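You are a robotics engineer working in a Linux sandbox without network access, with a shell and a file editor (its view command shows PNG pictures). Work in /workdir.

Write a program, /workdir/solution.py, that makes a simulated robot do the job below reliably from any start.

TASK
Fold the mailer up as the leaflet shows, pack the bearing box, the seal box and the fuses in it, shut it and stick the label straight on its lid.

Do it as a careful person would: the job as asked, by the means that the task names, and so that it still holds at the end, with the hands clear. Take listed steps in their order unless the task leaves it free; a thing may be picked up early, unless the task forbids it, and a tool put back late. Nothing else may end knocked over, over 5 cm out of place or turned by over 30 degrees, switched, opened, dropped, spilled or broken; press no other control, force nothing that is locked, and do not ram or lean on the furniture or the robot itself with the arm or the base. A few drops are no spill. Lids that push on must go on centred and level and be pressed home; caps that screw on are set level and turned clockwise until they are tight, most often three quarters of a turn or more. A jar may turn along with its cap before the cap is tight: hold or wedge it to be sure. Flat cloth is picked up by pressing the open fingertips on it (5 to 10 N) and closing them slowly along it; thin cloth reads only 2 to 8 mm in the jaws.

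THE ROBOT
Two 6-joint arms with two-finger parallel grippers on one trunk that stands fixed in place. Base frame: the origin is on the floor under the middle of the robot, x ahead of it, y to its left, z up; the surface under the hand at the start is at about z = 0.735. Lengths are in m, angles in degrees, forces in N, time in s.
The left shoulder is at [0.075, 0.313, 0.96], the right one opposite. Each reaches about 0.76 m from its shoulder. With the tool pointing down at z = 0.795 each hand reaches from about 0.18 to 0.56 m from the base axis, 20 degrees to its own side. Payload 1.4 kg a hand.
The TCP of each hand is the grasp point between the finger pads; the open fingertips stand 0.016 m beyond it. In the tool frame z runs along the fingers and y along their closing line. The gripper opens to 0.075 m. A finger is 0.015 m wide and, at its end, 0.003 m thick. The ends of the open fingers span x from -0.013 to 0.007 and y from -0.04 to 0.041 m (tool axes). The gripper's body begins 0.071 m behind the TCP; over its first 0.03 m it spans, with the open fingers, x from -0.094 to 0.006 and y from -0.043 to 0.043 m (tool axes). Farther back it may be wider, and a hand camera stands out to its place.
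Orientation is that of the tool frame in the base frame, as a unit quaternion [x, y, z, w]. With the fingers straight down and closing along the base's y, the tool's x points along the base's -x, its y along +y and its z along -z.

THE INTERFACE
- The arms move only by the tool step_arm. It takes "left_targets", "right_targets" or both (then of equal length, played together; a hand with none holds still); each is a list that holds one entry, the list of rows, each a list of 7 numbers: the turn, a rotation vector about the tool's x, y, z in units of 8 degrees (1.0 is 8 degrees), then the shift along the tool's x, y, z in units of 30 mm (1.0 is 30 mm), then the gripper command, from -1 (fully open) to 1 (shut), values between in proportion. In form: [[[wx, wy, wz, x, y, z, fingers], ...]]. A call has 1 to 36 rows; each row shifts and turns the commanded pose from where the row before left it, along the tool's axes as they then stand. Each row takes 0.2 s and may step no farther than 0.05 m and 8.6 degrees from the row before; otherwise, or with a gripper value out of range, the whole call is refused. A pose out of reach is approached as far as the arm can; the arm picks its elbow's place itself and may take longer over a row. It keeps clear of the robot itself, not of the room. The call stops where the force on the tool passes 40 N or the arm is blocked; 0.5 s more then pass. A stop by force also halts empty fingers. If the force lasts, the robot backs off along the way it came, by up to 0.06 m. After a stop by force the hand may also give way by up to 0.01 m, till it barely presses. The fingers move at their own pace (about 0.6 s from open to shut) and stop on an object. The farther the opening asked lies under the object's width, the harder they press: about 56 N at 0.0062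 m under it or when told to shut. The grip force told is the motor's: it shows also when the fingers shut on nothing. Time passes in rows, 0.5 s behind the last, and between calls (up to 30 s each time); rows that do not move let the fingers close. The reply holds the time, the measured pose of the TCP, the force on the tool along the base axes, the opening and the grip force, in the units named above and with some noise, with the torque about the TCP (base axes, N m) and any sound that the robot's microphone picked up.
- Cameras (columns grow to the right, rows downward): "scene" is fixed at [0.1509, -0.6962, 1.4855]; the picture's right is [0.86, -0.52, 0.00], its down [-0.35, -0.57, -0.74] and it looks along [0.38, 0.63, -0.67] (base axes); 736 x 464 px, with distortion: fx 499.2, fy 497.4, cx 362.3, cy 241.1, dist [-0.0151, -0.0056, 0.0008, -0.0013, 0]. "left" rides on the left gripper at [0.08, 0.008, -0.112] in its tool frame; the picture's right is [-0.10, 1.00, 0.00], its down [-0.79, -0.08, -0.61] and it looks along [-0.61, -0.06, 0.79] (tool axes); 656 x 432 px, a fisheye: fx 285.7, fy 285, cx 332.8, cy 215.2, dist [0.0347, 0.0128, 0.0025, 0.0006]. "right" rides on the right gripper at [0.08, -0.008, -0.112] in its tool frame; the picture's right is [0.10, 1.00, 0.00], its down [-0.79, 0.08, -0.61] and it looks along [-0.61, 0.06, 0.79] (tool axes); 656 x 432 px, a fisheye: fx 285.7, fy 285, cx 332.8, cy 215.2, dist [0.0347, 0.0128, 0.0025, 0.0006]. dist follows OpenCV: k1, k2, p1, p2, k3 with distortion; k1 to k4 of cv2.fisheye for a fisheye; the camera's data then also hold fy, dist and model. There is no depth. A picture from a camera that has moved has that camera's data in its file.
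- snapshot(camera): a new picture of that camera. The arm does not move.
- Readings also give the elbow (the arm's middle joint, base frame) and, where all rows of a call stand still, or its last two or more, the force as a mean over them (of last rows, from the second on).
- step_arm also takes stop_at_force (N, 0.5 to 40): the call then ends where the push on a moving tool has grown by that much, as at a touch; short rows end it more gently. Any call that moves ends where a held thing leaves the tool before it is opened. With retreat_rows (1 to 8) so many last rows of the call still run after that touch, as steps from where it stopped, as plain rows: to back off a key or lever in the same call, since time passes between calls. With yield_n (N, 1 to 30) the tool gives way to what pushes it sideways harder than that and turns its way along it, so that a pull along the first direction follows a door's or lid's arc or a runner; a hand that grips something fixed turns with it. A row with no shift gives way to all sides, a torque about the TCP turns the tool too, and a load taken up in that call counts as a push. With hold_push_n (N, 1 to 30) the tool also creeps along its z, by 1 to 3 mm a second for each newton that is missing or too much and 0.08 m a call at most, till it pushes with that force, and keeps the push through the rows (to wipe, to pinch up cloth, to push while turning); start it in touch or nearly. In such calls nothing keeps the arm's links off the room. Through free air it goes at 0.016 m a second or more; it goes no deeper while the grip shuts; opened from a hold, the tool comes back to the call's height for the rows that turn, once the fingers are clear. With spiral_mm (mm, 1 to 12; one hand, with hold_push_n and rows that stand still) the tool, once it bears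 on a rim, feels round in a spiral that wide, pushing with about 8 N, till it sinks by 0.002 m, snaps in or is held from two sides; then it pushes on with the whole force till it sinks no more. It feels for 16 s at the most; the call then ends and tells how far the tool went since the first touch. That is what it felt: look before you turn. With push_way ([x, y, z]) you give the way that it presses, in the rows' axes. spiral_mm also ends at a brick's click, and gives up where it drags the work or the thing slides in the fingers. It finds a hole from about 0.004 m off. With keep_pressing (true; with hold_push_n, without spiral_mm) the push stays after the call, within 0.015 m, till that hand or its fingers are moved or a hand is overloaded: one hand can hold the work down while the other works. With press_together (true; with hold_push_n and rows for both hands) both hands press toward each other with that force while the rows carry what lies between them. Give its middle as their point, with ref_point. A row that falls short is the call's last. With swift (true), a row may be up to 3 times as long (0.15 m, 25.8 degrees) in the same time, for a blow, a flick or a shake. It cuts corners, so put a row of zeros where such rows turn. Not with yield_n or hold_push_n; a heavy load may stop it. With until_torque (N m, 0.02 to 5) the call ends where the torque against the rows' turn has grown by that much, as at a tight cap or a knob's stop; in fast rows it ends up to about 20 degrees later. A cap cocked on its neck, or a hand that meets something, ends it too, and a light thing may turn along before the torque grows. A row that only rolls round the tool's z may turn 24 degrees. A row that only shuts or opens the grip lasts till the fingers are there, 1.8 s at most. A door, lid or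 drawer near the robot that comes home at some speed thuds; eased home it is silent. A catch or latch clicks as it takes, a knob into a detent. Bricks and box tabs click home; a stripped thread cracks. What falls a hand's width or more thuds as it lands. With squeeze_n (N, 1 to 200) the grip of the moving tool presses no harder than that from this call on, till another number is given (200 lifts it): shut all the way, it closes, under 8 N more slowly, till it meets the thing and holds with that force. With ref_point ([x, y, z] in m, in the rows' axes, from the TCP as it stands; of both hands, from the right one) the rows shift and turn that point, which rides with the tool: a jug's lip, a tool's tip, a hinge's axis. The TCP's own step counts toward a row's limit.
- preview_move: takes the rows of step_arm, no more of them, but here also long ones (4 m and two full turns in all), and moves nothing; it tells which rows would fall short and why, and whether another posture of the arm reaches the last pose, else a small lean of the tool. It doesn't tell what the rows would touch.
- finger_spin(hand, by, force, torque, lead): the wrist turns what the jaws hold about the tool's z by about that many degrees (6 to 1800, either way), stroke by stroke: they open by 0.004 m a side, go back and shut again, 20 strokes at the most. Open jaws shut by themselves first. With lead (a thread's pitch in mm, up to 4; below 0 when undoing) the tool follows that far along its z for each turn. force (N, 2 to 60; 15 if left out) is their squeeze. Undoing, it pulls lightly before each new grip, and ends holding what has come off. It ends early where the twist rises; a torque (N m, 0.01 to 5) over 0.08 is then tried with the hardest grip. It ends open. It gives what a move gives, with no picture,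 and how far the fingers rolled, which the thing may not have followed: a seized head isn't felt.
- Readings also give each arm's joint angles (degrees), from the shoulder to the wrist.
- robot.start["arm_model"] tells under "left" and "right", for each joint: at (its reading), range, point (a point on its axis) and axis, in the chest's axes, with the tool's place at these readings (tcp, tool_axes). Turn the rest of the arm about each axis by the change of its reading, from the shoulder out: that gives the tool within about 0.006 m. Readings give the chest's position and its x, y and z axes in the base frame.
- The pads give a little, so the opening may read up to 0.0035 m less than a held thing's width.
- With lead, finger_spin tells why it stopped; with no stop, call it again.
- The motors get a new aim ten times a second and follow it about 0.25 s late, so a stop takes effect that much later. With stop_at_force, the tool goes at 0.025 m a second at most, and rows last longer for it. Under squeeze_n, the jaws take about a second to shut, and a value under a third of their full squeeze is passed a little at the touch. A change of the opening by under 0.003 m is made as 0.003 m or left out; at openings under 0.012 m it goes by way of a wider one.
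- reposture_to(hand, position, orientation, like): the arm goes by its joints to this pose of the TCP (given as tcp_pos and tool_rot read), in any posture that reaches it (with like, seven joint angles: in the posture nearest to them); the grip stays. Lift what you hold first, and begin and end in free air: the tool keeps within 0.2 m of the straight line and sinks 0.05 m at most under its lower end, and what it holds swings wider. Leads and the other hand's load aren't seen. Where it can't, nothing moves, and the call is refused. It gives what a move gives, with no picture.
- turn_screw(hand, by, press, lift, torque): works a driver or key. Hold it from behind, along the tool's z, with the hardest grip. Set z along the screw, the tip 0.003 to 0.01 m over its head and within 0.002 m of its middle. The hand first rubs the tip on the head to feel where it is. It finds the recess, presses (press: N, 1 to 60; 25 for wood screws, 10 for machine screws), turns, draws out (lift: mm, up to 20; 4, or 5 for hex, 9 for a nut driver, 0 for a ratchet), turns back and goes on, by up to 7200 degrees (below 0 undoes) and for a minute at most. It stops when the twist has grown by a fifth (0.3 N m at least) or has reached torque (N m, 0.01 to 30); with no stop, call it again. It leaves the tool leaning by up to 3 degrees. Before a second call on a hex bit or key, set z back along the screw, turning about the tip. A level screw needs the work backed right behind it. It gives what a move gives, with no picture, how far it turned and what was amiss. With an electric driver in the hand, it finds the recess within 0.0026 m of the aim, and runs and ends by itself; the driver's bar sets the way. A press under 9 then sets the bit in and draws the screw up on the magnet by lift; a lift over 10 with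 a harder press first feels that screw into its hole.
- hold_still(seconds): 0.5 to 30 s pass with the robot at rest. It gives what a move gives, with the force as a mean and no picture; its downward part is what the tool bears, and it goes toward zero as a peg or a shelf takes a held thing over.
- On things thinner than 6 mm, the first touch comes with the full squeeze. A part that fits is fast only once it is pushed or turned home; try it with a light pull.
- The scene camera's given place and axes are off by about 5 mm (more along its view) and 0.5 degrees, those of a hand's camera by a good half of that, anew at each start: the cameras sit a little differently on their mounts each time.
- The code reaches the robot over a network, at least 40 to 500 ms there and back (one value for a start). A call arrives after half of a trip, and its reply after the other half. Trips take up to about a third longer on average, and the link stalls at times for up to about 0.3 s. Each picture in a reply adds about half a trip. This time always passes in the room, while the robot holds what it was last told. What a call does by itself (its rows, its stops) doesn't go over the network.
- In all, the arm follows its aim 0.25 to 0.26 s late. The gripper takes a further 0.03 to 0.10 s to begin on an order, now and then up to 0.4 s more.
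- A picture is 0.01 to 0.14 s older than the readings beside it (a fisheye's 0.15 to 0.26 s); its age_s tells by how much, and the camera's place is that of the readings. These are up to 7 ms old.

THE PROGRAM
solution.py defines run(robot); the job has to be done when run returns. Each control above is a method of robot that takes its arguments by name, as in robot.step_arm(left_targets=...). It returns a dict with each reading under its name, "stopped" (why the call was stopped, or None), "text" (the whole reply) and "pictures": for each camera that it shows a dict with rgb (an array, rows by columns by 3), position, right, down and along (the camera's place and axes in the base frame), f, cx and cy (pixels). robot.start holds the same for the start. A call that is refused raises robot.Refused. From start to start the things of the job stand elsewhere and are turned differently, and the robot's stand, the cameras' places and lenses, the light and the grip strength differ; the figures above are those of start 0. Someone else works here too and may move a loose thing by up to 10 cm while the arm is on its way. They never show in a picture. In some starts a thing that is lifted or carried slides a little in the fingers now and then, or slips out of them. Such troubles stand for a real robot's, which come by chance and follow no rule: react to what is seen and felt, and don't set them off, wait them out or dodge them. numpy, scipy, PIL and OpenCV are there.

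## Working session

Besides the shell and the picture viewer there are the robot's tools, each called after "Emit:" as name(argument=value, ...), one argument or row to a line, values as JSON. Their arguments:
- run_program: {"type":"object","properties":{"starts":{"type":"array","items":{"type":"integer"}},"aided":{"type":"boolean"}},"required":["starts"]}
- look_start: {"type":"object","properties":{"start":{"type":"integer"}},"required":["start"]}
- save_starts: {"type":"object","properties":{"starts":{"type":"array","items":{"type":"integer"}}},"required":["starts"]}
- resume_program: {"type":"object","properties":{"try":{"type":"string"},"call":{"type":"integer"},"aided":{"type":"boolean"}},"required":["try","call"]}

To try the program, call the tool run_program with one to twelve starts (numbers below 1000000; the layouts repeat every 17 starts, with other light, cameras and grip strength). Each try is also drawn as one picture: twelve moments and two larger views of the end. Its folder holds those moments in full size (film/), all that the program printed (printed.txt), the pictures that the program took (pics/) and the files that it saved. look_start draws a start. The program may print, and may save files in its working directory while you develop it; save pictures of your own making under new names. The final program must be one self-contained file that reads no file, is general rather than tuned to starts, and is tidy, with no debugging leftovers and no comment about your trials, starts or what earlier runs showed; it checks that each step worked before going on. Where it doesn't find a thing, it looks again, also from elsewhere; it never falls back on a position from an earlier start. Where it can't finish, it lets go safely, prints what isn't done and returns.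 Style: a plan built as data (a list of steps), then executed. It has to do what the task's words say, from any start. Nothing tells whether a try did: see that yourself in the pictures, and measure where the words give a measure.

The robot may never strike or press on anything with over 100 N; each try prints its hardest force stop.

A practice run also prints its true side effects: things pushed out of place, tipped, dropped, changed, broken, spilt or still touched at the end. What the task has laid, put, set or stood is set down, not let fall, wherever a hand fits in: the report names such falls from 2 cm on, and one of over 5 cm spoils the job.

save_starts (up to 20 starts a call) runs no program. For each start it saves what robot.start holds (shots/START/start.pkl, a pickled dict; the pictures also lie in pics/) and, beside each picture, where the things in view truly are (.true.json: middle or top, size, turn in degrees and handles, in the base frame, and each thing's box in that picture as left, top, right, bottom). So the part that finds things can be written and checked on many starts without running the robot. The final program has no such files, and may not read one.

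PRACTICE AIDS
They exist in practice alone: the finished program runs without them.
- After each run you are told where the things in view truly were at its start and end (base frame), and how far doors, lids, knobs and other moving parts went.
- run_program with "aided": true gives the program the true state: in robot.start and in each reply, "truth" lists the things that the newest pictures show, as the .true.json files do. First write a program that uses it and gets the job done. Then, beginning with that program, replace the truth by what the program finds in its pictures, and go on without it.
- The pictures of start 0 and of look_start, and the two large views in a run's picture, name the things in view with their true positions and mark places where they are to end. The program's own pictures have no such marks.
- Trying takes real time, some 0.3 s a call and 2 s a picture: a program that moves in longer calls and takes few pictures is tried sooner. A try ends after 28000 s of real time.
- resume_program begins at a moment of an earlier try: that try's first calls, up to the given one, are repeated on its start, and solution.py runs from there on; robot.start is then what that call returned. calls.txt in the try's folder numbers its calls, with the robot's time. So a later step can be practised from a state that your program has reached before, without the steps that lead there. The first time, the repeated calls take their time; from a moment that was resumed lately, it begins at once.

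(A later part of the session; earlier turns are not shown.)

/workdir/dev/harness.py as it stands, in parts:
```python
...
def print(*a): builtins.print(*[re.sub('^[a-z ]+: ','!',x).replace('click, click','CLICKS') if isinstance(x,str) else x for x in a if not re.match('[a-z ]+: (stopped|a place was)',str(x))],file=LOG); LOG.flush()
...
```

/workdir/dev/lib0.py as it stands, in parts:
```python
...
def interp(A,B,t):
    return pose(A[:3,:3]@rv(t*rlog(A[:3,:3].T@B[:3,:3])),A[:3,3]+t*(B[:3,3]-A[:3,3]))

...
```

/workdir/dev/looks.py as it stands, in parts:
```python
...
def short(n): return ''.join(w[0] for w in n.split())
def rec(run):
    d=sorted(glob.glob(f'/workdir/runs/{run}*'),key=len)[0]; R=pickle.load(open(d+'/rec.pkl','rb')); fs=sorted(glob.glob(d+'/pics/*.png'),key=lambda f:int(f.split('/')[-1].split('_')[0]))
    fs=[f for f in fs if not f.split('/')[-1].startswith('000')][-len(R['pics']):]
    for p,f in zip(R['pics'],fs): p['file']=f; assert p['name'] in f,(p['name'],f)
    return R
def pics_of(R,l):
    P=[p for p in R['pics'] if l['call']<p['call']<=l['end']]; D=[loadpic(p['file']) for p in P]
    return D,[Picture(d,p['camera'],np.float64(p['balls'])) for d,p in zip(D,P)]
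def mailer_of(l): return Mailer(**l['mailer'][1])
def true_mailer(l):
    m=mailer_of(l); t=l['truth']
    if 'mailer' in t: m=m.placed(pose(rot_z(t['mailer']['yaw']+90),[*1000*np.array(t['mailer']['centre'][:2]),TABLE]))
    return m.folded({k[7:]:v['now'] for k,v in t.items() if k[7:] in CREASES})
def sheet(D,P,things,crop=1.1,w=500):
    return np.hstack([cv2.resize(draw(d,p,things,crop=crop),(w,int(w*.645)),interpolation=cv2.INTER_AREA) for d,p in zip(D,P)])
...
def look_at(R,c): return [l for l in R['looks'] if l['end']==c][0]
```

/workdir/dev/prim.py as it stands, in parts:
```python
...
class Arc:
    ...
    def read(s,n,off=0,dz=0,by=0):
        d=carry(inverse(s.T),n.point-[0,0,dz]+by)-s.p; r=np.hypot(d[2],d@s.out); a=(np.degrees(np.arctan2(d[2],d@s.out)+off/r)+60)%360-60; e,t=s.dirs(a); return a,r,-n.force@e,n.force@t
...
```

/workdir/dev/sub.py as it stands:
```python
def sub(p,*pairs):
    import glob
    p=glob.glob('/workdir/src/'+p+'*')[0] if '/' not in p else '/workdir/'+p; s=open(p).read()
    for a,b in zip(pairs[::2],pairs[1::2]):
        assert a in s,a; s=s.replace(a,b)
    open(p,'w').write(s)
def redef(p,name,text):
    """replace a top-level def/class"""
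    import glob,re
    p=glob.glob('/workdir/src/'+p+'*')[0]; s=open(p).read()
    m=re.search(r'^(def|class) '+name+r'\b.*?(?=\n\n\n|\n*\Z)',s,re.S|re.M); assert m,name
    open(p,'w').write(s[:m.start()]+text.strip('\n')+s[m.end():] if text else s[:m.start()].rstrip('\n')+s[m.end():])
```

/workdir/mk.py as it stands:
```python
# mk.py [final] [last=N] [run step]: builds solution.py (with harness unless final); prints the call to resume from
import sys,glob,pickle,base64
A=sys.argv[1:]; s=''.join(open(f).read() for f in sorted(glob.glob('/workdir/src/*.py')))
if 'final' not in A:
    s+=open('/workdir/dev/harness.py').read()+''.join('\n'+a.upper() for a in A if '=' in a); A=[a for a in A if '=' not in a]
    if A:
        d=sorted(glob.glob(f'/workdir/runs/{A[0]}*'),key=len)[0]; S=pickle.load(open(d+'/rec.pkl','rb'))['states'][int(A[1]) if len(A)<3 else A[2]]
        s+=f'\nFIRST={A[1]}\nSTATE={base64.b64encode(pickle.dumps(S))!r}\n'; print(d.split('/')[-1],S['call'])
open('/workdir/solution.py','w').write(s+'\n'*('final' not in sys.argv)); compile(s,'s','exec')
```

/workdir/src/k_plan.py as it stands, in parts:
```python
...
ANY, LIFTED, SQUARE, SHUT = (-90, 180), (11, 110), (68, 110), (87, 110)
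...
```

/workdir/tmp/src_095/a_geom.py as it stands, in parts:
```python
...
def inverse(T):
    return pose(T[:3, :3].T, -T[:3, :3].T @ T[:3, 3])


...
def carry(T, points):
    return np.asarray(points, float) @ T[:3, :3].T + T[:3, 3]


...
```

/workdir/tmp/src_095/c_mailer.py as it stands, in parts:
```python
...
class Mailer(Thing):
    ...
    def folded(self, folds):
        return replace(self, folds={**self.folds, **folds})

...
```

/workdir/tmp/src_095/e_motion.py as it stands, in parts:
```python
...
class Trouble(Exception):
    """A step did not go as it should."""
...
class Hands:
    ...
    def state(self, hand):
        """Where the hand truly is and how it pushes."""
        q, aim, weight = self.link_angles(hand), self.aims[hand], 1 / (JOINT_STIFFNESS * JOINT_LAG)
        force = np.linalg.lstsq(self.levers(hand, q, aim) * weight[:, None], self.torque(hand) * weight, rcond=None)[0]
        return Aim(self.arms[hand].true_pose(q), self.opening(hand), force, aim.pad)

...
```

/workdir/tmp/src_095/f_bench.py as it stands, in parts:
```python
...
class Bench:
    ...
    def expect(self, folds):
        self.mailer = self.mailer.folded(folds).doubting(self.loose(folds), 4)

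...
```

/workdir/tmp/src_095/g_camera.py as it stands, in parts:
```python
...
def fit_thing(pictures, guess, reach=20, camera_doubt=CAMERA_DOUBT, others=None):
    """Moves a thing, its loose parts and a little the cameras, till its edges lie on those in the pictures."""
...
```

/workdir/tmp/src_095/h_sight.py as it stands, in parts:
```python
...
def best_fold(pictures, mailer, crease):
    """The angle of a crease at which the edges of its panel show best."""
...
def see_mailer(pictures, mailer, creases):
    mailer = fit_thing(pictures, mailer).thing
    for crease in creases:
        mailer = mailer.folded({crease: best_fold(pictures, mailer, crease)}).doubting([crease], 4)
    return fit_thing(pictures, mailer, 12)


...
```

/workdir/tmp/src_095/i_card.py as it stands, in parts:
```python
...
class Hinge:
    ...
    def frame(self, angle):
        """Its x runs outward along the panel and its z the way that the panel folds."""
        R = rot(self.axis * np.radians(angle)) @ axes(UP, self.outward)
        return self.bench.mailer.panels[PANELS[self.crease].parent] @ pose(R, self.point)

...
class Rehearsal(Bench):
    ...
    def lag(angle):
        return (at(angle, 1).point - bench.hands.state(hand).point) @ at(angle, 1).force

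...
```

```bash
cd /workdir && cat src/g_camera.py
```

```text
# ---------------------------------------------------------------- pictures

def given_camera(data):
    R = Rotation.from_matrix(np.array([data["right"], data["down"], data["along"]]).T).as_matrix()
    return pose(R, 1000 * np.array(data["position"]))


class Picture:
    """A picture whose colours are told against the green of the table. What the balls hide is left out."""

    def __init__(self, data, camera, balls):
        self.camera, self.fisheye, self.lens = camera, data["model"] == "fisheye", np.array(data["dist"])
        self.focal, self.middle = np.array([data["f"], data["fy"]]), np.array([data["cx"], data["cy"]])
        self.colours = colours = cv2.GaussianBlur(data["rgb"].astype(np.float32), (0, 0), 0.8)
        red, green, blue = np.log(colours + 12).transpose(2, 0, 1)
        shades = np.array([np.log(colours.mean(2) + 12), 0.6 * (red - green) - 0.8 * (blue - green),
                           -0.8 * (red - green) - 0.6 * (blue - green)])
        light, warmth, green = shades
        table = (light > 4.1) & (np.abs(warmth - 0.02) < 0.15) & (np.abs(green - 0.13) < 0.075)
        usual = np.median(shades[:, table], axis=1) if table.any() else np.float32([5, 0, 0.09])
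        self.light, self.warmth, self.green = shades - usual[:, None, None]
        hidden = cv2.dilate(np.uint8(colours.max(2) < 9), np.ones((7, 7)))
        for x, y, z, radius in np.column_stack([carry(inverse(camera), balls[:, :3]), balls[:, 3]]):
            if z > radius:
                frame = axes([x, y, z], [1, 0, 0])
                rim = [x, y, z] + (radius + 2) * np.column_stack([cosd(RIM), sind(RIM)]) @ frame[:, :2].T
                cv2.fillPoly(hidden, [self.project(rim, np.eye(4)).clip(-4000, 4000).astype(np.int32)], 1)
        self.clear = np.float32(1 - hidden)

    def project(self, points, camera=None):
        x, y, z = np.moveaxis(carry(inverse(self.camera if camera is None else camera), points), -1, 0)
        k = self.lens
        if self.fisheye:
            r = np.hypot(x, y) + 1e-9
            angle = np.arctan2(r, z)
            scale = angle * np.polyval([*k[3::-1], 1], angle ** 2) / r
            x, y = x * scale, y * scale
        else:
            x, y = (x / z.clip(1)).clip(-1.3, 1.3), (y / z.clip(1)).clip(-1.3, 1.3)
            r2 = x * x + y * y
            scale = np.polyval([k[4], k[1], k[0], 1], r2) + 2 * k[2] * y + 2 * k[3] * x
            x, y = x * scale + k[3] * r2, y * scale + k[2] * r2
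        return np.stack([x, y], -1) * self.focal + self.middle

    def sample(self, image, points):
        return read_pixels(image, self.project(points))


RIM = np.arange(0, 360, 30)


def read_pixels(image, pixels):
    grid = np.float32(pixels).reshape(-1, pixels.shape[-2], 2)
    return cv2.remap(image, grid, None, cv2.INTER_LINEAR).reshape(pixels.shape[:-1])


def level_grid(frame, reach, cell, height=0):
    steps = np.arange(-reach, reach + 1) * cell
    return carry(frame, np.stack(np.meshgrid(steps, steps, height, indexing="ij"), -1)[:, :, 0])


def patches(picture, core):
    """The largest patches round a core of pixels, out to where their colour is half gone, with any print filled in."""
    def mean_colour(mask):
        total = cv2.blur(np.dstack([picture.colours, np.ones_like(mask)]) * mask[..., None], (13, 13))
        return total[..., :3] / (total[..., 3:] + 1e-6)

    near = cv2.dilate(np.float32(core), np.ones((7, 7)))
    inside, outside = mean_colour(np.float32(core)), mean_colour(1 - near)
    mask = core | (near * ((picture.colours - (inside + outside) / 2) * (inside - outside)).sum(2) > 0)
    mask = cv2.morphologyEx(np.uint8(mask), cv2.MORPH_CLOSE, np.ones((9, 9)))
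    paint = np.zeros(mask.shape, np.float32)
    for rim in sorted(cv2.findContours(mask, cv2.RETR_EXTERNAL, cv2.CHAIN_APPROX_SIMPLE)[0], key=cv2.contourArea)[-8:]:
        cv2.fillPoly(paint, [cv2.convexHull(rim)], 1)
    return cv2.GaussianBlur(paint, (0, 0), 0.8)


def brown(picture):
    return picture.warmth / 0.3 - 2 * (np.abs(picture.green + 0.04) - 0.15).clip(0)


def white(picture):
    colourless = np.minimum(-picture.green / 0.07, 1.2 - brown(picture)).clip(0, 1)
    bright = (2 * np.exp(picture.light) - 1).clip(0, 1.8)
    return cv2.morphologyEx(colourless * bright, cv2.MORPH_CLOSE, np.ones((5, 5)))


def slate(picture):
    return np.minimum(2 - 2 * np.exp(picture.light), 0.5 - picture.warmth / 0.1).clip(0, 1)


Kind = namedtuple("Kind", "size paint")
KINDS = {"bearing box": Kind((55, 55, 19), lambda picture: patches(picture, picture.warmth < -0.28)),
         "seal box": Kind((44, 44, 28), lambda picture: patches(picture, picture.green > 0.28)),
         "fuses": Kind((62, 30, 22), lambda picture: patches(picture, picture.green < -0.33)),
         "board": Kind((150, 260, 9), brown),
         "feeder": Kind((112, 112, 75), slate),
         "label": Kind((80, 60, 0.2), white),
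         "leaflet": Kind((3, 425, 310), white)}
ITEMS = ("bearing box", "seal box", "fuses")


@dataclass(eq=False)
class Piece(Thing):
    """A thing in the shape of a box that stands on its frame."""
    name: str
    size: tuple = None
    bloom = 0.6

    def __post_init__(self):
        self.size = self.size or KINDS[self.name].size

    def solids(self):
        return {self.name: block(self.frame, *self.size)}

    def paint(self, picture):
        return KINDS[self.name].paint(picture)


class Leaflet(Piece):
    """It leans away from the robot, and only its foot stands out against the table."""

    def solids(self):
        return {self.name: block(self.frame @ pose(rot_y(25)), *self.size)}

    def is_straight(self, points):
        return points[:, 2] < 70


# ---------------------------------------------------------------- fitting shapes to pictures

Edges = namedtuple("Edges", "points normals owners outline grazed")
EDGE_STEP = 6.0
CAMERA_DOUBT = np.r_[np.radians([0.2] * 3), [1.0] * 3]
LOOSE_CAMERA = np.r_[np.radians([5] * 3), [25.0] * 3]


class Fit(namedtuple("Fit", "thing count expected cameras certainty")):
    """A thing as found, with the count of points of its outline that showed and of those that should have."""

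    @property
    def share(self):
        return self.count / max(self.expected, 1)


@lru_cache
def prism_edges(corners, height):
    """Points on the edges of a prism, each with the normals of the two faces that meet there."""
    corners = np.column_stack([corners, np.zeros(len(corners))])
    ends, up = np.roll(corners, -1, 0), np.array([0, 0, 1.0])
    sides, rows = unit(np.cross(ends - corners, up)), []
    for a, b, side, before in zip(corners, ends, sides, np.roll(sides, 1, 0)):
        for begin, end, face in ((a, b, -up), (a + height * up, b + height * up, up), (a, a + height * up, before)):
            count = int(np.linalg.norm(end - begin) / EDGE_STEP + 0.3)
            rows += [(begin + (end - begin) * (i + 0.5) / count, side, face) for i in range(count)]
    return np.array(rows).transpose(1, 0, 2)


def visible_edges(thing, eye, only=None, others=None):
    """The edges that show from the eye: the outline of the thing, and those between its differently lit parts."""
    solids, rows = thing.solids(), []
    for owner, (name, (T, corners, height)) in enumerate(solids.items()):
        if only is None or name in only:
            points, one, two = prism_edges(tuple(corners), height)
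            rays = points - carry(inverse(T), eye)
            a, b = (rays * one).sum(1, keepdims=True), (rays * two).sum(1, keepdims=True)
            shown = (a * b < 0)[:, 0] & thing.is_straight(points)
            normals = unit(np.abs(b) * one + np.abs(a) * two) @ T[:3, :3].T
            grazed = 60 * np.abs(unit(rays)[:, 2]) + height < 9
            rows.append(np.column_stack([carry(T, points), normals, np.full(len(points), owner), grazed])[shown])
    rows = np.vstack(rows)
    points = np.maximum(rows[:, :3], [-np.inf, -np.inf, TABLE + CARD / 2])
    normals, owners = rows[:, 3:6], np.int_(rows[:, 6])
    solids = {**solids, **(others or {})}
    behind, depth = Obstacles(solids).hits(eye, unit(points + 2.6 * normals - eye))
    faces = np.array([solid.pose[:3, 2] for solid in solids.values()])
    outline = np.isinf(depth) | (behind >= len(solids) - len(others or {}))
    lit_otherwise = np.abs(faces @ faces.T)[owners, behind] < 0.85
    shown = (depth > np.linalg.norm(points - eye, axis=1) - 4) & (outline | lit_otherwise)
    return Edges(points[shown], normals[shown], owners[shown], outline[shown], rows[shown, 7] > 0)


def edge_offsets(picture, paint, camera, edges, reach):
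    """For each edge: how far outward the picture shows it (else nan), pixels to a mm, and whether it is in view."""
    pixels = picture.project(edges.points, camera)
    outward = picture.project(edges.points + edges.normals, camera) - pixels
    scale = np.linalg.norm(outward, axis=1) + 1e-9
    radius = np.clip(reach * scale, 2.5, 45)[:, None]
    steps = np.arange(-int(radius.max()) - 5, int(radius.max()) + 5.1, 0.5)
    lines = pixels[:, None] + steps[:, None] * (outward / scale[:, None])[:, None]
    along = (outward / scale[:, None])[:, None, ::-1] * [1, -1]
    colour, light = (sum(read_pixels(image, lines + k * along) for k in (-1.5, 0, 1.5)) / 3
                     for image in (paint, picture.light))
    clear = read_pixels(picture.clear, lines) > 0.99
    profile = np.where(edges.outline[:, None], colour, 3 * light)
    slope, drop = -gaussian_filter1d(profile, 1.5, axis=1, order=1), profile[:, :-16] - profile[:, 16:]
    inner = (np.abs(slope[:, 8:-8]) > 0.045) & (colour[:, :-16] > 0.5) & (colour[:, 16:] > 0.5)
    slope = np.where(edges.outline[:, None], slope, np.abs(slope))
    before, here, after = slope[:, 7:-9], slope[:, 8:-8], slope[:, 9:-7]
    outer = (drop > 0.45) & (colour[:, :-16] > 0.55)
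    likely = (np.where(edges.outline[:, None], outer, inner) & (here > before) & (here >= after)
              & clear[:, :-16] & clear[:, 16:] & (np.abs(steps[8:-8]) <= radius))
    best = np.arange(len(pixels)), np.argmax(likely * here * (1 - 0.4 * np.abs(steps[8:-8]) / radius), axis=1)
    bend = np.where(likely[best], (before - 2 * here + after)[best], np.nan)
    middle = len(steps) // 2
    return ((steps[8:-8][best[1]] + 0.25 * (before - after)[best] / bend) / scale, scale,
            clear[:, middle - 10:middle + 11].all(1))


def fit_thing(pictures, guess, reach=20, camera_doubt=CAMERA_DOUBT, others=None):
    """Moves a thing, its loose parts and a little the cameras, till its edges lie on those in the pictures."""
    paints = [guess.paint(picture) for picture in pictures]
    doubts = np.concatenate([guess.doubts] + [np.append(camera_doubt, guess.bloom)] * len(pictures))
    own, change = len(guess.doubts), np.zeros(len(doubts))

    def state():
        nudges = [nudge(by[:6]) for by in change[own:].reshape(-1, 7)]
        return guess.changed(change[:own]), [picture.camera @ by for picture, by in zip(pictures, nudges)]

    for reach in [*np.geomspace(reach, 2.5, 3 + int(reach / 7)), 2.5]:
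        (thing, cameras), rows = state(), []
        for i, (picture, paint, camera) in enumerate(zip(pictures, paints, cameras)):
            edges = visible_edges(thing, camera[:3, 3], others=others)
            if len(edges.points):
                offsets, scale, in_view = edge_offsets(picture, paint, camera, edges, reach)
                normals, J = edges.normals @ camera[:3, :3], np.zeros((len(offsets), len(doubts)))
                J[:, :own] = thing.edge_motion(edges)
                J[:, own + 7 * i:own + 7 * i + 7] = np.column_stack(
                    [cross(normals, carry(inverse(camera), edges.points)), -normals, edges.outline / scale])
                noise = np.hypot(0.5 / scale, np.where(edges.outline, 0.4, 1.5))
                rows.append(np.column_stack([offsets, noise, edges.outline & in_view & ~edges.grazed, J]))
        rows = np.vstack([np.zeros((0, 3 + len(doubts))), *rows])
        expected, rows = rows[:, 2].sum(), rows[np.isfinite(rows[:, 0])]
        (offsets, noise, counted), J, step = rows[:, :3].T, rows[:, 3:], np.zeros(len(doubts))
        for width in reach * np.array([1, 0.5, 0.25, 0.25]):
            strays = (offsets - J @ step) / np.maximum(width, 1.5 * noise)
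            weights = 1 / (noise ** 2 + (width / 3) ** 2) / (1 + strays ** 2) ** 2
            certainty = J.T @ (J * weights[:, None])
            step = np.linalg.solve(certainty + np.diag(doubts ** -2), J.T @ (weights * offsets) - change / doubts ** 2)
        change += step
    count = (counted * (np.abs(offsets - J @ step) < 3 * noise)).sum()
    thing, cameras = state()
    return Fit(thing, count, expected, cameras, certainty)


def search_thing(pictures, guess, reach, turn, margin=8):
    """The guess, shifted and turned on the table to where its outline suits the pictures best."""
    cell, to_guess = margin / 2, inverse(guess.frame)

    def outline(picture, angle):
        edges = visible_edges(guess.placed(guess.frame @ pose(rot_z(angle))), picture.camera[:3, 3])
        points = np.vstack([(edges.points + side * edges.normals)[edges.outline] for side in (-margin, margin)])
        return carry(to_guess, points), np.repeat([1, -1], edges.outline.sum())

    radius = int(max(np.hypot(*outline(picture, 0)[0][:, :2].T).max(initial=0) for picture in pictures) / cell) + 1
    turns, reach = np.linspace(-turn, turn, 1 + 2 * int(np.ceil(turn * radius / 150))), int(reach / cell)
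    scores = np.zeros((len(turns), 2 * reach + 1, 2 * reach + 1))
    for picture in pictures:
        paint, layers = (guess.paint(picture).clip(0, 1) - 0.5) * picture.clear, {}
        eye = carry(to_guess, picture.camera[:3, 3])
        for score, angle in zip(scores, turns):
            points, signs = outline(picture, angle)
            levels = 30 * np.round(points[:, 2] / 30)
            points += (points - eye) * np.clip((levels - points[:, 2]) / (points[:, 2] - eye[2]), -0.15, 0.15)[:, None]
            cells = np.round(points[:, :2] / cell).clip(-radius, radius).astype(int) + radius
            for level in np.unique(levels):
                if level not in layers:
                    layers[level] = picture.sample(paint, level_grid(guess.frame, reach + radius, cell, level))
                pattern = np.zeros((2 * radius + 1, 2 * radius + 1), np.float32)
                np.add.at(pattern, tuple(cells[levels == level].T), signs[levels == level])
                score += cv2.matchTemplate(layers[level], pattern, cv2.TM_CCORR)
    k, i, j = np.unravel_index(scores.argmax(), scores.shape)
    return guess.placed(guess.frame @ pose(rot_z(turns[k]), [(i - reach) * cell, (j - reach) * cell, 0]))
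```

```bash
cd /workdir && cat > tmp/t141.py <<'E'
import sys; sys.argv=sys.argv[:1]
exec(open('/workdir/dev/looks.py').read())
R=rec('095_start214'); l=look_at(R,141); D,P=pics_of(R,l); g=mailer_of(l); print(l['args'])
cre=list(l['args'][0])
t=true_mailer(l).folded({'front wall':65})
f=see_mailer(P,g,cre); print({short(k):round(f.thing.folds[k]) for k in cre},f.share,f.count)
ft=fit_thing(P,t,12); print({short(k):round(ft.thing.folds[k]) for k in cre},ft.share,ft.count)
m=fit_thing(P,g).thing; print({short(k):round(m.folds[k]) for k in cre}, best_fold(P,m,'front wall'))
cv2.imwrite('/workdir/tmp/m.png',np.vstack([sheet(D,P,[t]),sheet(D,P,[f.thing])]))
E
python tmp/t141.py; cat src/c_mailer.py | sed -n 55,116p; grep -n "def expect" -A12 src/f_bench.py; grep -n "def glance" -A22 src/f_bench.py
```

```text
[{'front wall': (86.5, 110), 'left front ear': (-90, 180), 'right front ear': (-90, 180)}]
{'fw': 87, 'lfe': -7, 'rfe': 92} 0.783359497645212 499.0
{'fw': 64, 'lfe': -2, 'rfe': -1} 0.8986013986013986 514.0
{'fw': 87, 'lfe': -13, 'rfe': -25} 92.0
@dataclass(eq=False)
class Thing:
    """Something that can slide and turn on its support. The doubts tell how well its turn and its place are known."""
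    frame: np.ndarray
    doubts: np.ndarray = field(default_factory=lambda: np.array([20.0, 50, 50]), kw_only=True)

    def placed(self, frame):
        return replace(self, frame=frame)

    def changed(self, by):
        return self.placed(self.frame @ pose(rot_z(by[0]), [by[1], by[2], 0]))

    def edge_motion(self, edges):
        turning = np.radians(cross(edges.points - self.frame[:3, 3], edges.normals) @ self.frame[:3, 2])
        return np.column_stack([turning, edges.normals @ self.frame[:3, :2]])

    def is_straight(self, points):
        return True


@dataclass(eq=False)
class Mailer(Thing):
    """Where the mailer stands and how far each crease is folded, in degrees."""
    folds: dict = field(default_factory=lambda: dict.fromkeys(CREASES, 0.0))
    doubts: np.ndarray = field(default_factory=lambda: np.r_[20, 50, 50, [0.3] * len(CREASES)], kw_only=True)
    bloom = 0.15

    def folded(self, folds):
        return replace(self, folds={**self.folds, **folds})

    def doubting(self, creases, degrees):
        fold_doubts = np.where(np.isin(CREASES, list(creases)), degrees, self.doubts[3:])
        return replace(self, doubts=np.r_[self.doubts[:3], fold_doubts])

    @cached_property
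    def panels(self):
        """For each panel, the pose that takes its points from the flat blank to the room."""
        poses = {"base": self.frame}
        for name in CREASES:
            point, axis = crease_line(name)
            R = rot(axis * np.radians(self.folds[name]))
            poses[name] = poses[PANELS[name].parent] @ pose(R, point - R @ point)
        return poses

    def solids(self):
        return {name: Solid(T, PANELS[name].corners, CARD) for name, T in self.panels.items()}

    def changed(self, by):
        return super().changed(by).folded({name: self.folds[name] + more for name, more in zip(CREASES, by[3:])})

    def edge_motion(self, edges):
        hinges = [(self.panels[name], *crease_line(name)) for name in CREASES]
        folding = [cross(edges.points - carry(T, point), edges.normals) @ T[:3, :3] @ axis for T, point, axis in hinges]
        return np.hstack([super().edge_motion(edges), np.radians(folding).T * HANGS_ON[edges.owners]])

    def is_straight(self, points):
        """The lock tabs and the thumb notch break the edges that they lie on."""
        u, v = points[:, 0], np.abs(points[:, 1])
        return ~((v > 215) & (np.abs(np.abs(u) - 30) < 13) | (u < -114) & (v < 12))

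    def paint(self, picture):
        return brown(picture)
65:    def expect(self, folds):
66-        self.mailer = self.mailer.folded(folds).doubting(self.loose(folds), 4)
67-
68-    def balls(self, hand):
69-        return arm_balls(self.hands.arms[hand], self.hands.angles[hand], self.hands.aims[hand].opening)
70-
71-    def posture(self, hand, T, margin=2.5):
72-        return self.hands.arms[hand].angles_for(T, READY_POSTURE * [-SIDE[hand], 1, 1, 1, 1, 1], margin)
73-
74-    def ease(self, hand, aim, obstacles, *balls):
75-        """How freely a hand takes up an aim: the least of its gaps in mm and of its joints' leeway in degrees."""
76-        arm, (q, miss) = self.hands.arms[hand], self.posture(hand, aim.pose)
77-        supports = np.isin([*obstacles.names, "body"], ["table", "board", "base"])
107:    def glance(self, *cameras):
108-        """Makes sure that the mailer shows in its place, and no better anywhere near it."""
109-        pictures, mailer = take_pictures(self, *cameras), self.mailer
110-        fit, rival = (fit_thing(pictures, replace(mailer, doubts=np.r_[doubts, mailer.doubts[3:] / 2]), reach)
111-                      for doubts, reach in (((1, 3, 3), 8), ((5, 20, 20), 30)))
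112-        elsewhere = apart(rival.thing.frame, fit.thing.frame)[0] > 6 + 4 * self.attempt
113-        if fit.count < self.least_share * (fit.expected - 20) or (elsewhere and rival.share > fit.share + 0.08):
114-            raise Trouble("the mailer has moved")
115-        self.mailer = replace(fit.thing, doubts=mailer.doubts)
116-
117-    @property
118-    def least_share(self):
119-        """How much of an outline must show from close by. After a new look from afar, less will do."""
120-        return max(0.55 - 0.08 * self.attempt, 0.35)
121-
122-    def aim(self, R, point, opening=0, force=NO_FORCE, pad=0):
123-        return aim_in(self.mailer.frame, R, point, opening, force, pad)
```

View /workdir/tmp/m.png

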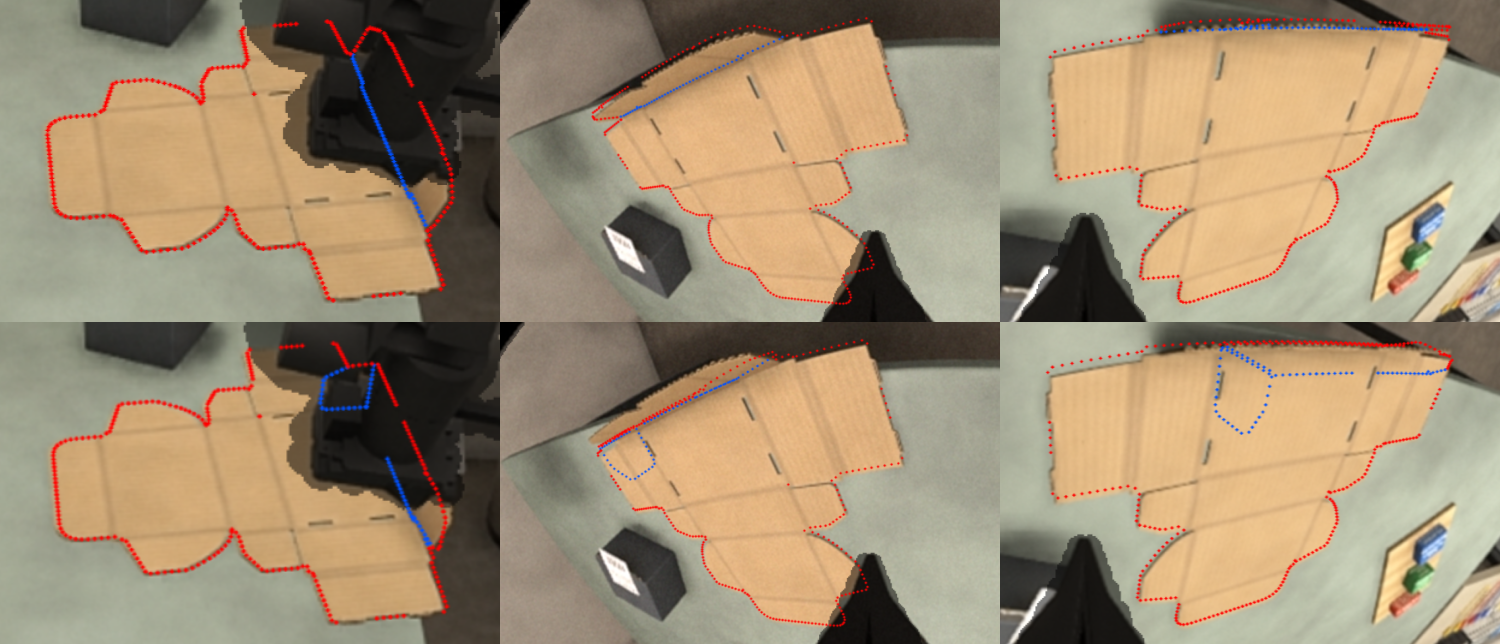

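```bash
cd /workdir && cat > dev/sweep.py <<'E'
import re,sys,glob
for pat in sys.argv[1:]:
  for d in sorted(glob.glob(f'/workdir/runs/{pat}*')):
    o=[]
    for L in open(d+'/log.txt'):
        if 'sweep_front_wall' in L and ' l' in L:
            m=re.search(r'r(-?\d+),(-?\d+),(-?\d+) d(-?\d+),(-?\d+),(-?\d+) F(-?\d+),(-?\d+),(-?\d+)',L); f=re.search(r'fw=(-?\d+)',L)
            if m and f and 40<int(f[1])<146: o.append(f"{f[1]}:{m[4]},{m[6]}")
    print(d.split('start')[-1],' '.join(o[:13]))
E
python dev/sweep.py 091 095 085
```

```text
200 44:-4,-0 55:-4,-0 76:7,4 89:3,1 108:5,-0 120:3,-1 131:-2,-1 133:-3,-1 137:-3,-2 139:-4,-1 142:-4,-1 144:-5,-1 94:-1,1
201 44:5,3 61:8,2 79:11,1 86:1,-1 93:-5,-0 100:-6,1 113:-3,-0 127:-3,-2 130:-4,-2 135:-4,-2 137:-5,-2 140:-5,-2 143:-5,-2
202 43:-3,-0 50:-8,-1 56:-7,1 64:-7,2 79:2,3 100:6,2 119:9,0 136:16,3 138:10,4 140:8,4 143:8,4 145:7,3 92:-1,1
203 48:0,1 71:7,4 85:6,1 93:-2,0 105:-2,1 119:-2,-0 131:-4,-1 135:-4,-2 138:-5,-2 140:-6,-1 143:-7,-2 145:-7,-1 94:-2,0
204 56:5,3 80:14,3 86:4,0 93:-4,0 101:-4,1 115:-2,0 130:-3,-2 132:-3,-2 136:-3,-2 139:-4,-2 141:-5,-2 144:-5,-1 90:1,-1
205 52:4,2 73:10,3 85:6,0 91:-2,-0 102:-3,1 117:-2,-0 130:-3,-1 136:-3,-2 138:-4,-2 140:-5,-2 144:-5,-2 92:1,0
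206 46:1,-1 63:3,-1 84:9,-0 94:5,-1 104:1,1 120:0,0 127:0,-0 135:1,-3 137:1,-2 139:0,-2 142:-1,-2 144:-2,-2 86:-1,0
207 47:-2,-2 66:3,1 84:6,1 97:2,-1 110:0,-0 123:-3,-1 132:-4,-2 136:-5,-2 137:-6,-1 139:-7,-1 142:-8,-2 144:-9,-1 145:-9,-2
208 48:-2,1 68:3,4 85:6,2 100:4,1 111:1,1 124:-2,0 132:-2,-0 135:-3,-0 138:-4,-0 140:-4,-1 143:-5,-1 145:-6,-0 89:0,1
209 50:-1,1 80:13,5 86:4,0 94:-2,0 107:0,1 121:-2,0 132:-3,-1 136:-3,-1 138:-4,-1 141:-5,-1 143:-5,-1 89:-1,0
210 52:10,5 67:11,4 75:3,1 86:-1,2 92:-6,2 103:-3,2 114:-3,2 128:-2,-1 132:-3,-1 136:-2,-1 138:-4,-1 140:-4,-0 143:-5,-0
211 41:-1,1 58:1,2 82:10,3 91:2,0 102:-1,0 117:-1,-1 131:-4,-2 133:-4,-2 136:-5,-2 138:-6,-2 141:-6,-2 143:-7,-2 94:0,-1
212 51:1,1 77:11,3 86:3,-0 92:-3,-1 104:-3,0 118:-2,-0 132:-4,-2 131:-4,-2 136:-4,-2 138:-5,-2 140:-6,-2 143:-6,-2 145:-7,-2
213 48:2,-1 66:5,0 83:8,0 94:5,0 98:-3,1 110:-4,1 122:-2,0 135:3,-3 136:1,-3 138:0,-3 141:-1,-2 143:-1,-2 85:-2,-0
214 41:-6,-0 45:-9,0 48:-9,1 50:-10,1 53:-11,2 60:-8,4 72:-4,7 99:10,7 117:14,4 66:57,12 65:25,1 65:32,-0 65:39,-2
215 58:12,2 72:11,3 78:2,-0 89:-2,-0 95:-6,1 105:-4,1 120:-1,-1 131:-4,-1 136:-4,-2 138:-4,-2 141:-5,-2 143:-6,-2 91:-2,0
216 50:1,0 75:11,2 85:5,-1 93:-2,-1 105:-3,-0 118:-3,-1 131:-5,-2 131:-5,-2 136:-5,-2 137:-6,-2 140:-7,-2 143:-8,-2 145:-9,-1
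221 52:1,1 80:13,4 86:3,0 94:-3,0 106:-2,1 121:-1,-1 131:-3,-1 136:-3,-2 138:-4,-2 141:-4,-2 143:-5,-1 93:-1,-1
222 49:7,4 67:11,2 75:4,2 88:1,0 94:-5,1 105:-2,2 119:-1,1 129:-3,0 135:-2,-1 137:-3,-1 140:-3,-1 143:-4,-1 88:0,-1
1 53:4,3 73:9,3 85:5,-0 92:-2,-0 104:-2,1 118:-2,0 131:-3,-1 136:-3,-2 138:-4,-2 141:-4,-2 143:-5,-1 93:-1,-0
10 43:-6,-2 48:-7,-1 52:-8,-1 57:-8,0 66:-4,3 87:6,4 109:10,1 135:26,4 67:34,0 67:16,-2 67:33,-2 67:40,-5 67:44,-7
11 44:-4,-2 51:-7,-1 56:-8,-1 65:-4,2 88:8,3 107:10,1 125:12,-1 134:6,-2 135:3,-1 137:2,-1 140:2,-1 142:1,-1 145:0,-1
12 56:2,1 81:11,3 87:1,-0 98:-3,-0 111:-2,0 122:-4,-0 131:-4,-2 135:-4,-2 137:-6,-1 140:-6,-1 143:-7,-1 145:-8,-1 93:1,0
6 43:0,1 60:1,4 84:10,4 92:2,2 105:1,3 122:1,1 131:-1,1 136:0,-0 138:-1,-0 142:-1,-1 144:-2,-1 91:-1,0
9 48:1,-1 69:6,1 84:6,-1 95:3,-0 104:-1,2 121:0,0 129:0,-1 135:1,-2 137:0,-2 141:0,-2 143:-1,-2 86:-1,0
```

```bash
cd /workdir && sed -n 520,694p src/i_card.py; sed -n 1,106p src/f_bench.py
```

```text
        braced(bench, hand, [at(95, 46, 12, 54, pad=1, wall=wall), at(95, 48, 30, 50, -1, pad=1, wall=72),
                             at(95, 50, 45, 46, -3, pad=1)])
    braced(bench, hand, [at(80, 67, 45, 22, -3, -2)] * 2)
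    bear_on_wall_top(bench, hand, at(80, 66, 44, 22, -3, -3.5), at(78, 60, 35, 26, -4, -15), 1)
    braced(bench, hand, [at(78, 58, 25, 26, -2, -3), at(68, 48, 15, 30, -1, -4)])
    braced(bench, hand, [at(66, 38, 10, 32, 0, -4), at(67, 28, 8, 31, 0, -4), at(70, 18, 5, 27, 0, -4)])
    bench.expect(side_wall(hand))


def stroke_tabs_home(bench, hand):
    """Squeezes a side wall shut, and slides the lightly shut jaws down it till its tabs click into their slots."""
    def at(z, opening, down):
        return beside_wall(bench, hand, 90, z, 2, opening, down / 12, -down, 0)

    for squeeze in (7.5, 11, 6):
        bench.lead(hand, *[at(18, 0, 3)] * 3, *[at(18, 14, 3)] * 3, squeeze=200)
        if not bench.hands.clicks:
            with suppress(Trouble):
                bench.lead(hand, at(30, 14, 0), *[at(30, 0, 0)] * 7, *[at(16, 0, 22)] * 5, squeeze=squeeze)
            bench.lead(hand, at(14, 0, 3), *[at(18, 14, 0)] * 3)
        if bench.hands.clicks:
            break
        bench.lead(hand, *[at(16, 28, 3)] * 2)
    opened = at(22, FULL_OPENING, 0)
    bench.lead(hand, *[opened] * 3, opened.drawn_back(30).moved(50 * UP), pace=10, squeeze=200)


def press_wall_top(bench, hand):
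    """Bears on the top of a rolled side wall, drags it upright and presses it flat."""
    wall = hand + " outer wall"
    at = partial(Hinge(bench, wall, -12).aim, tool(hand, 90, 10, 10), radius=63, behind=-3, opening=12)
    arrive(bench, hand, at(bench.mailer.folds[wall]).moved(30 * UP))
    begin = bench.mailer.folds[wall]
    bench.lead(hand, at(begin), *[at(a, push=(a - 45) / 15, inward=6) for a in (begin, *arc(begin, 90))], pace=4)
    bear_on_wall_top(bench, hand, at(90, push=3, inward=6), at(90, radius=58, push=3, inward=27), 0.5)
    bench.lead(hand, at(90, radius=60, push=2, inward=4))
    bench.lead(hand, *[at(a, push=(a - begin) / 20, inward=3) for a in arc(90, begin, 10)], at(begin).moved(30 * UP))


def push_front_wall_in(bench, hand):
    at = partial(Hinge(bench, "front wall", SIDE[hand] * 55).aim, tool(hand, out=20, back=20), 91, 46)
    bench.go(hand, at(30).moved(35 * UP))
    bench.lead(hand, at(26), *[at(10, push=2)] * 3, at(28), at(30).moved(35 * UP))


def is_locked(bench, side):
    return side in bench.locked


def hold_for_side(bench, side):
    """The other hand holds the mailer: by the back wall, which it raises, or by the side wall that is locked."""
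    if side == "left":
        raise_back_wall(bench, 91.5, 56, press=12, ear=78)
        if bench.mailer.folds["front wall"] < 86.5:
            push_front_wall_in(bench, side)
    else:
        take_hold(bench, grip_on("left", "base", [5, 90, 34], back=42))
        bear_down(bench, "left", 10)


def lock_side(bench, hand):
    """Rolls a side wall over till its tabs click. One that stands without a click is pressed home by its top."""
    rolled = is_rolled(bench, hand)
    stands = rolled and bench.mailer.folds[hand + " outer wall"] > 78
    bench.locked.discard(hand)
    bench.hands.clicks = 0
    if not stands:
        hold_for_side(bench, hand)
    if rolled:
        press_wall_top(bench, hand)
    if not stands:
        roll_side(bench, hand)
        stroke_tabs_home(bench, hand)
        let_go(bench, OTHER[hand])
    if stands or bench.hands.clicks:
        bench.locked.add(hand)


def bend_wing(bench, hand):
    grip, top, rest = grip_on(hand, hand + " lid wing", [56.5, 113, 130], yaw=90, out=45), 105, 56
    take_hold(bench, grip, 50)
    for begin, end in ((bench.mailer.folds[grip.panel], top), (top, rest)):
        bench.lead(hand, *[grip.on(bench.mailer.folded({grip.panel: angle})) for angle in arc(begin, end)], pace=7)
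    bench.expect({grip.panel: rest})
    let_go(bench, hand, 20)


def fold_wing(bench, hand):
    """A wing stays square only once it has been squeezed flat onto the lid."""
    wing, R = hand + " lid wing", tool(hand, 90, 55, -3)
    hinge = Hinge(bench, wing, 178)

    def at(angle, push=0, opening=58, radius=36):
        return hinge.aim(R, angle, radius, CARD, opening, push, pad=-np.sign(R[0, 1]))

    hold_front_wall(bench, OTHER[hand], 12)
    if bench.mailer.folds[wing] < 45:
        bend_wing(bench, hand)
    begin = bench.mailer.folds[wing]
    bench.go(hand, at(begin - 24).drawn_back(25))
    bench.lead(hand, at(begin - 24), *[at(a, 3.4 * min(1, (a - begin) / 40)) for a in np.linspace(begin, 135, 9)])
    bench.lead(hand, at(150, 2, 32), *[at(172, 0, 0)] * 10, squeeze=25)
    bench.lead(hand, at(150, 1, 32), at(125, 1, 50), at(90))
    bench.lead(hand, at(108, 0.6), at(85), pace=2)
    bench.lead(hand, at(70, 0, 66, 44), at(70, 0, 66, 44).drawn_back(30))
    bench.expect({wing: 95})
    let_go(bench, OTHER[hand])


def fold_tuck_flap(bench):
    """The other hand tips the box back meanwhile, which spares the folding hand part of the turn."""
    grip, top, rest, tilt = grip_on("right", "tuck flap", [56.5, 40, 197], yaw=90, out=50), 104, 56, 24
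    hold_front_wall(bench, "left", 4)
    take_hold(bench, grip, 50)
    mailer, held = bench.mailer.folded({"back wall": 90, "lid": 0}), bench.hands.aims["left"].pose

    def at(angle, tipped, share):
        frame = mailer.frame @ shift(58, 0, 0) @ pose(rot_y(tipped)) @ shift(-58, 0, 0)
        folding = grip.on(mailer.placed(frame).folded({"tuck flap": angle}))
        return (Aim(frame @ inverse(mailer.frame) @ held, 0, -1.8 * share * frame[:3, 0]),
                folding.pushing(frame[:3, :3] @ [1.8, 0, -3] * share))

    left, right = zip(*[at(a, np.interp(a, [40, top - 10], [0, tilt]), min(a / 10, 1))
                        for a in arc(mailer.folds["tuck flap"], top)])
    bench.hands.move(5, left=left, right=right)
    left, right = zip(*[at(rest + share * (top - rest), share * tilt, share) for share in arc(1, 0, 0.15)])
    bench.hands.move(6, left=left, right=right)
    bench.expect({"tuck flap": 52})
    let_go(bench, "right")
    let_go(bench, "left")


# Lid and flap angles, lean and opening of the hand, pushes on flap and lid, and where the fingertip bears on the flap.
SHUTTING = ((6, 85, 22, 56, 2.8, 0, 42), (6, 105, 22, 48, 4.4, 0, 38), (14, 112, 22, 37, 5.5, 2, 37),
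            (30, 114, 28, 36, 6, 3.5, 37), (46, 114, 40, 36, 6, 3.8, 35), (58, 114, 48, 36, 6.5, 3.8, 34),
            (66, 112, 48, 36, 6.5, 3.8, 31), (70, 108, 45, 36, 6.5, 4.3, 28), (73, 105, 38, 34, 6, 5, 23))


def tuck_lid_in(bench):
    """With one pad on the lid and the other on the flap, leads the flap in behind the front wall."""
    hand, extra = "right", np.zeros(3)

    def panels(lid, flap):
        mailer = OPEN_BOX.placed(shift(3, 0, 0)).folded({"back wall": 91, "lid": lid, "tuck flap": flap})
        return mailer.panels["lid"], mailer.panels["tuck flap"]

    def at(lid, flap, back, opening, on_flap, on_lid, radius, off=CARD / 2):
        (lid, flap), R = panels(lid, flap), tool(hand, 90, 10, back)
        force = on_flap * flap[:3, 2] + on_lid * lid[:3, 2]
        return bench.aim(R, carry(flap, [224.2 + radius, 25, -off]), opening, force, 1)

    hold_down(bench, "left", [64, 45, 0], 14, out=54)
    ajar = bench.mailer.folds["lid"]
    begin = ajar, bench.mailer.folds["tuck flap"], np.interp(ajar, [14, 58], [22, 48]), 60, 0, 0, 44
    bench.go(hand, at(*begin, off=24))
    bench.lead(hand, at(*begin))
    for row in np.maximum(SHUTTING, [*begin[:3], 0, 0, 0, 0]):
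        aim, R = at(*row), (bench.mailer.frame @ panels(*row[:2])[0])[:3, :3]
        braced(bench, hand, [aim.pushing(aim.force + R @ extra)], share=0.3)
        extra += 0.8 * (R.T @ (bench.hands.state(hand).force - aim.force) - extra) * [0.5, 0, 1]
        bench.expect({"lid": row[0], "tuck flap": row[1]})
    for angle, back, opening, push in ((75, 26, 34, 5), (76, 14, 34, 5), (78, 14, 58, 5), (92, 14, 58, 8)):
        lid, R = panels(angle, 90)[0], tool(hand, 90, 10, back)
        bench.lead(hand, bench.aim(R, carry(lid, [202, 25, -CARD / 2]), opening, push * lid[:3, 2], -1), pace=4)
    bench.expect({"lid": 91, "tuck flap": 89})
    lift_off(bench, hand, 70)
    lift_off(bench, "left", 0)


def press_lid(bench):
    R = tool("right", back=8)
    arrive(bench, "right", bench.aim(R, [-38, 0, 120], 50))
    bench.lead("right", bench.aim(R, [-40, 0, 90], 50, -2 * UP), *[bench.aim(R, [-40, 0, 61], 50, -5 * UP)] * 4, pace=4)
    bench.lead("right", bench.aim(R, [-40, 0, 62], 50), bench.aim(R, [-40, 0, 110], 50), pace=8)
    bench.expect({"lid": 91, "tuck flap": 89})


# ---------------------------------------------------------------- the bench

TABLE = 735.0
TABLE_MIDDLE = shift(400, -50, TABLE)
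ROBOT_SOLIDS = {"table": block(shift(600, 0, TABLE - 50), 1200, 3000, 50),
                "platform": block(shift(0, 0, 800), 296, 820, 52),
                "column": block(shift(-60, 0, 850), 200, 260, 900)}
# Where things may be till they are found.
UNSEEN_SOLIDS = {"low things": block(shift(600, 0, TABLE), 1200, 3000, 85),
                 "tall things": block(shift(760, 0, TABLE), 400, 3000, 400)}


def tool(hand, yaw=0, out=0, back=0):
    """Fingers down and turned inward by yaw; the hand then leans out to its own side and back to the robot."""
    return rot_y(-back) @ rot_x(-SIDE[hand] * out) @ rot_z(-SIDE[hand] * yaw) @ DOWN


class Bench:
    """The hands and what is known of the things before them."""

    def __init__(self, robot):
        self.robot = robot
        self.hands = Hands(robot)
        self.scene_errors = np.zeros(6)
        self.chance = np.random.default_rng(0)
        self.mailer = Mailer(TABLE_MIDDLE)
        self.pieces, self.contents = {}, {}
        self.unseen = dict(UNSEEN_SOLIDS)
        self.table_edge = self.label_lean = None
        self.pictures, self.sightings, self.way_back = [], [], []
        self.fixed, self.locked, self.set_down, self.attempt = set(), set(), set(), 0

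    def note(self, item):
        """Notes where an item is. One that lies in the mailer is told in the mailer's frame, since it moves with it."""
        self.forget(item.name)
        frame = inverse(self.mailer.frame) @ item.frame
        if (np.abs(frame[:2, 3]) < PANELS["base"].corners[0]).all():
            self.contents[item.name] = item.placed(frame)
        else:
            self.pieces[item.name] = item

    def forget(self, name):
        self.pieces.pop(name, None)
        self.contents.pop(name, None)

    def all_pieces(self):
        return self.pieces | {name: item.placed(self.mailer.frame @ item.frame) for name, item in self.contents.items()}

    def solids(self, *but):
        solids = {**ROBOT_SOLIDS, **self.unseen}
        for thing in (self.mailer, *self.all_pieces().values()):
            solids.update(thing.solids())
        return {name: solid for name, solid in solids.items() if name not in but}

    def surroundings(self, *but):
        """What stays in its place when the mailer is moved."""
        return Obstacles(self.solids(*PANELS, *self.contents, *but))

    def loose(self, creases):
        """Those of the creases that can still swing and whose panels are wide enough to show it."""
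        return [name for name in creases if name not in self.fixed and "wall top" not in name]

    def expect(self, folds):
        self.mailer = self.mailer.folded(folds).doubting(self.loose(folds), 4)

    def balls(self, hand):
        return arm_balls(self.hands.arms[hand], self.hands.angles[hand], self.hands.aims[hand].opening)

    def posture(self, hand, T, margin=2.5):
        return self.hands.arms[hand].angles_for(T, READY_POSTURE * [-SIDE[hand], 1, 1, 1, 1, 1], margin)

    def ease(self, hand, aim, obstacles, *balls):
        """How freely a hand takes up an aim: the least of its gaps in mm and of its joints' leeway in degrees."""
        arm, (q, miss) = self.hands.arms[hand], self.posture(hand, aim.pose)
        supports = np.isin([*obstacles.names, "body"], ["table", "board", "base"])
        gaps = obstacles.arm_gaps(arm, q, aim.opening) + 7 * supports
        ball_gaps = [ball_gap(arm_balls(arm, q, aim.opening), others) - 20 for others in balls]
        return min(*gaps, *ball_gaps, arm.leeway(q) - 2) - miss

    def go(self, hand, aim):
        """Takes a hand through free air to this aim."""
        hands = self.hands
        if max(*apart(aim.pose, hands.aims[hand].pose), abs(aim.opening - hands.aims[hand].opening)) < 0.5:
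            return
        end, miss = self.posture(hand, aim.pose)
        opening = max(aim.opening, hands.aims[hand].opening)
        route = miss < 8 and find_route(hands.arms[hand], hands.angles[hand], end, opening,
                                        Obstacles(self.solids()), self.balls(OTHER[hand]))
        if not route:
            raise Trouble(f"the {hand} hand finds no way to its aim")
        hands.swing(hand, route, aim)

    def lead(self, hand, *aims, pace=5, squeeze=None):
        self.hands.move(pace, squeeze, **{hand: list(aims)})

    def lift(self, hand, points, radius, *way, pace=5):
        """Lifts a load that fills the balls round these points of the hand, and notes the way to put it back."""
        self.hands.arms[hand].load = np.column_stack([points, np.full(len(points), radius)])
        self.way_back = [*way[::-1], self.hands.aims[hand]]
        self.lead(hand, *way, pace=pace)

    def unload(self, hand):
        self.hands.arms[hand].load = NO_BALLS
```

```bash
cd /workdir && python - <<'E'
import sys; sys.path.insert(0,'dev')
from sub import sub
sub('i_', '''def close_on_card(bench''','''def felt_point(bench, hand):
    """Where a hand has got to, in the mailer's frame."""
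    return carry(inverse(bench.mailer.frame), bench.hands.state(hand).point)


def close_on_card(bench''',
'''        angle, push = goal, np.clip(push + lag(goal) / 9, 1, 12)
''','''        angle, push = goal, np.clip(push + lag(goal) / 9, 1, np.interp(goal - lag(goal), [60, 85], [12, 5.5]))
''',
'''        if push > 13 and lag(150) < 0:
''','''        if felt_point(bench, hand)[0] > 10:
            bench.expect({"front wall": 65})
            raise Trouble("the pad has slipped over the wall")
        if push > 13 and lag(150) < 0:
''',
'''abs(carry(inverse(bench.mailer.frame), bench.hands.state(hand).point)[1]) > 95''','''abs(felt_point(bench, hand)[1]) > 87''')
sub('k_','''ANY, LIFTED, SQUARE, SHUT = (-90, 180), (11, 110)''','''UNFOLDED, LIFTED, SQUARE, SHUT = (-90, 30), (11, 110)''',
'''"left front ear": ANY, "right front ear": ANY}, tries=6),''','''"left front ear": UNFOLDED, "right front ear": UNFOLDED}, tries=6,
         mishaps=[{"front wall": 60, "left front ear": 0, "right front ear": 0}]),''')
E
for r in runs/091* runs/095* runs/085*; do awk '/^-9$/,/^#10/' $r/log.txt | grep roll_side | awk 'NR==3{print $2,$3}' | tr '\n' ' '; awk '/^-10$/,/^#10/' $r/log.txt | grep roll_side | awk 'NR==3{print $2,$3,"|"}' | tr '\n' ' '; done; echo; grep -h sweep_front runs/091*/log.txt runs/095*/log.txt runs/085*/log.txt | grep -o ' r-\?[0-9]*,' | tr -d ' r,' | sort -n | tail -25 | tr '\n' ' '; grep -n '.\{121,\}' src/*.py; python mk.py 095_start214 1 last=8
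```

```text
l-22,73,85 d-4,-7,5 r-19,-74,82 d-1,6,2 | l-21,76,85 d-3,-4,5 r-17,-73,82 d1,7,2 | l-25,67,87 d-7,-13,7 r-21,-74,85 d-3,6,5 | l-20,70,86 d-2,-10,6 r-17,-73,87 d1,7,7 | l-20,74,86 d-2,-6,6 r-16,-69,87 d2,11,7 | l-18,108,73 d0,28,-7 r-16,-66,87 d2,14,7 | l-20,74,87 d-2,-6,7 r-19,-70,85 d-1,10,5 | l-22,71,82 d-4,-9,2 r-16,-75,85 d2,5,5 | l-24,67,84 d-6,-13,4 r-18,-73,88 d0,7,8 | l-21,76,83 d-3,-4,3 r-18,-74,85 d0,6,5 | l-18,70,83 d0,-10,3 r-21,-75,83 d-3,5,3 | l-22,79,81 d-4,-1,1 r-14,-61,92 d4,19,12 | l-23,72,86 d-5,-8,6 r-21,-76,83 d-3,4,3 | l-26,74,87 d-8,-6,7 r-20,-73,83 d-2,7,3 | l-18,76,84 d0,-4,4 r-20,-73,82 d-2,7,2 | l-21,76,82 d-3,-4,2 r-19,-69,84 d-1,11,4 | l-18,75,85 d0,-5,5 r-19,-69,86 d-1,11,6 | l-23,91,68 d-5,11,-12 r-20,-70,84 d-2,10,4 | l-22,75,82 d-4,-5,2 r-19,-73,82 d-1,7,2 | l-19,79,83 d-1,-1,3 r-21,-71,86 d-3,9,6 | l-24,73,82 d-6,-7,2 r-18,-76,81 d0,4,1 | l-22,72,85 d-4,-8,5 r-18,-68,86 d0,12,6 | l-20,75,84 d-2,-5,4 r-18,-73,83 d0,7,3 | l-18,74,88 d0,-6,8 r-15,-71,84 d3,9,4 | 
-16 -16 -16 -15 -15 -15 -15 -13 -12 -11 -9 -9 0 5 8 10 18 19 22 25 25 29 32 34 35 095_start214 95
```

```bash
cd /workdir && sed -i 's/felt_point(bench, hand)\[0\] > 10/felt_point(bench, hand)[0] > 4/; s/abs(felt_point(bench, hand)\[1\]) > 87/abs(felt_point(bench, hand)[1]) > 86/' src/i_card.py && python mk.py 095_start214 1 last=8
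```

```text
095_start214 95
```

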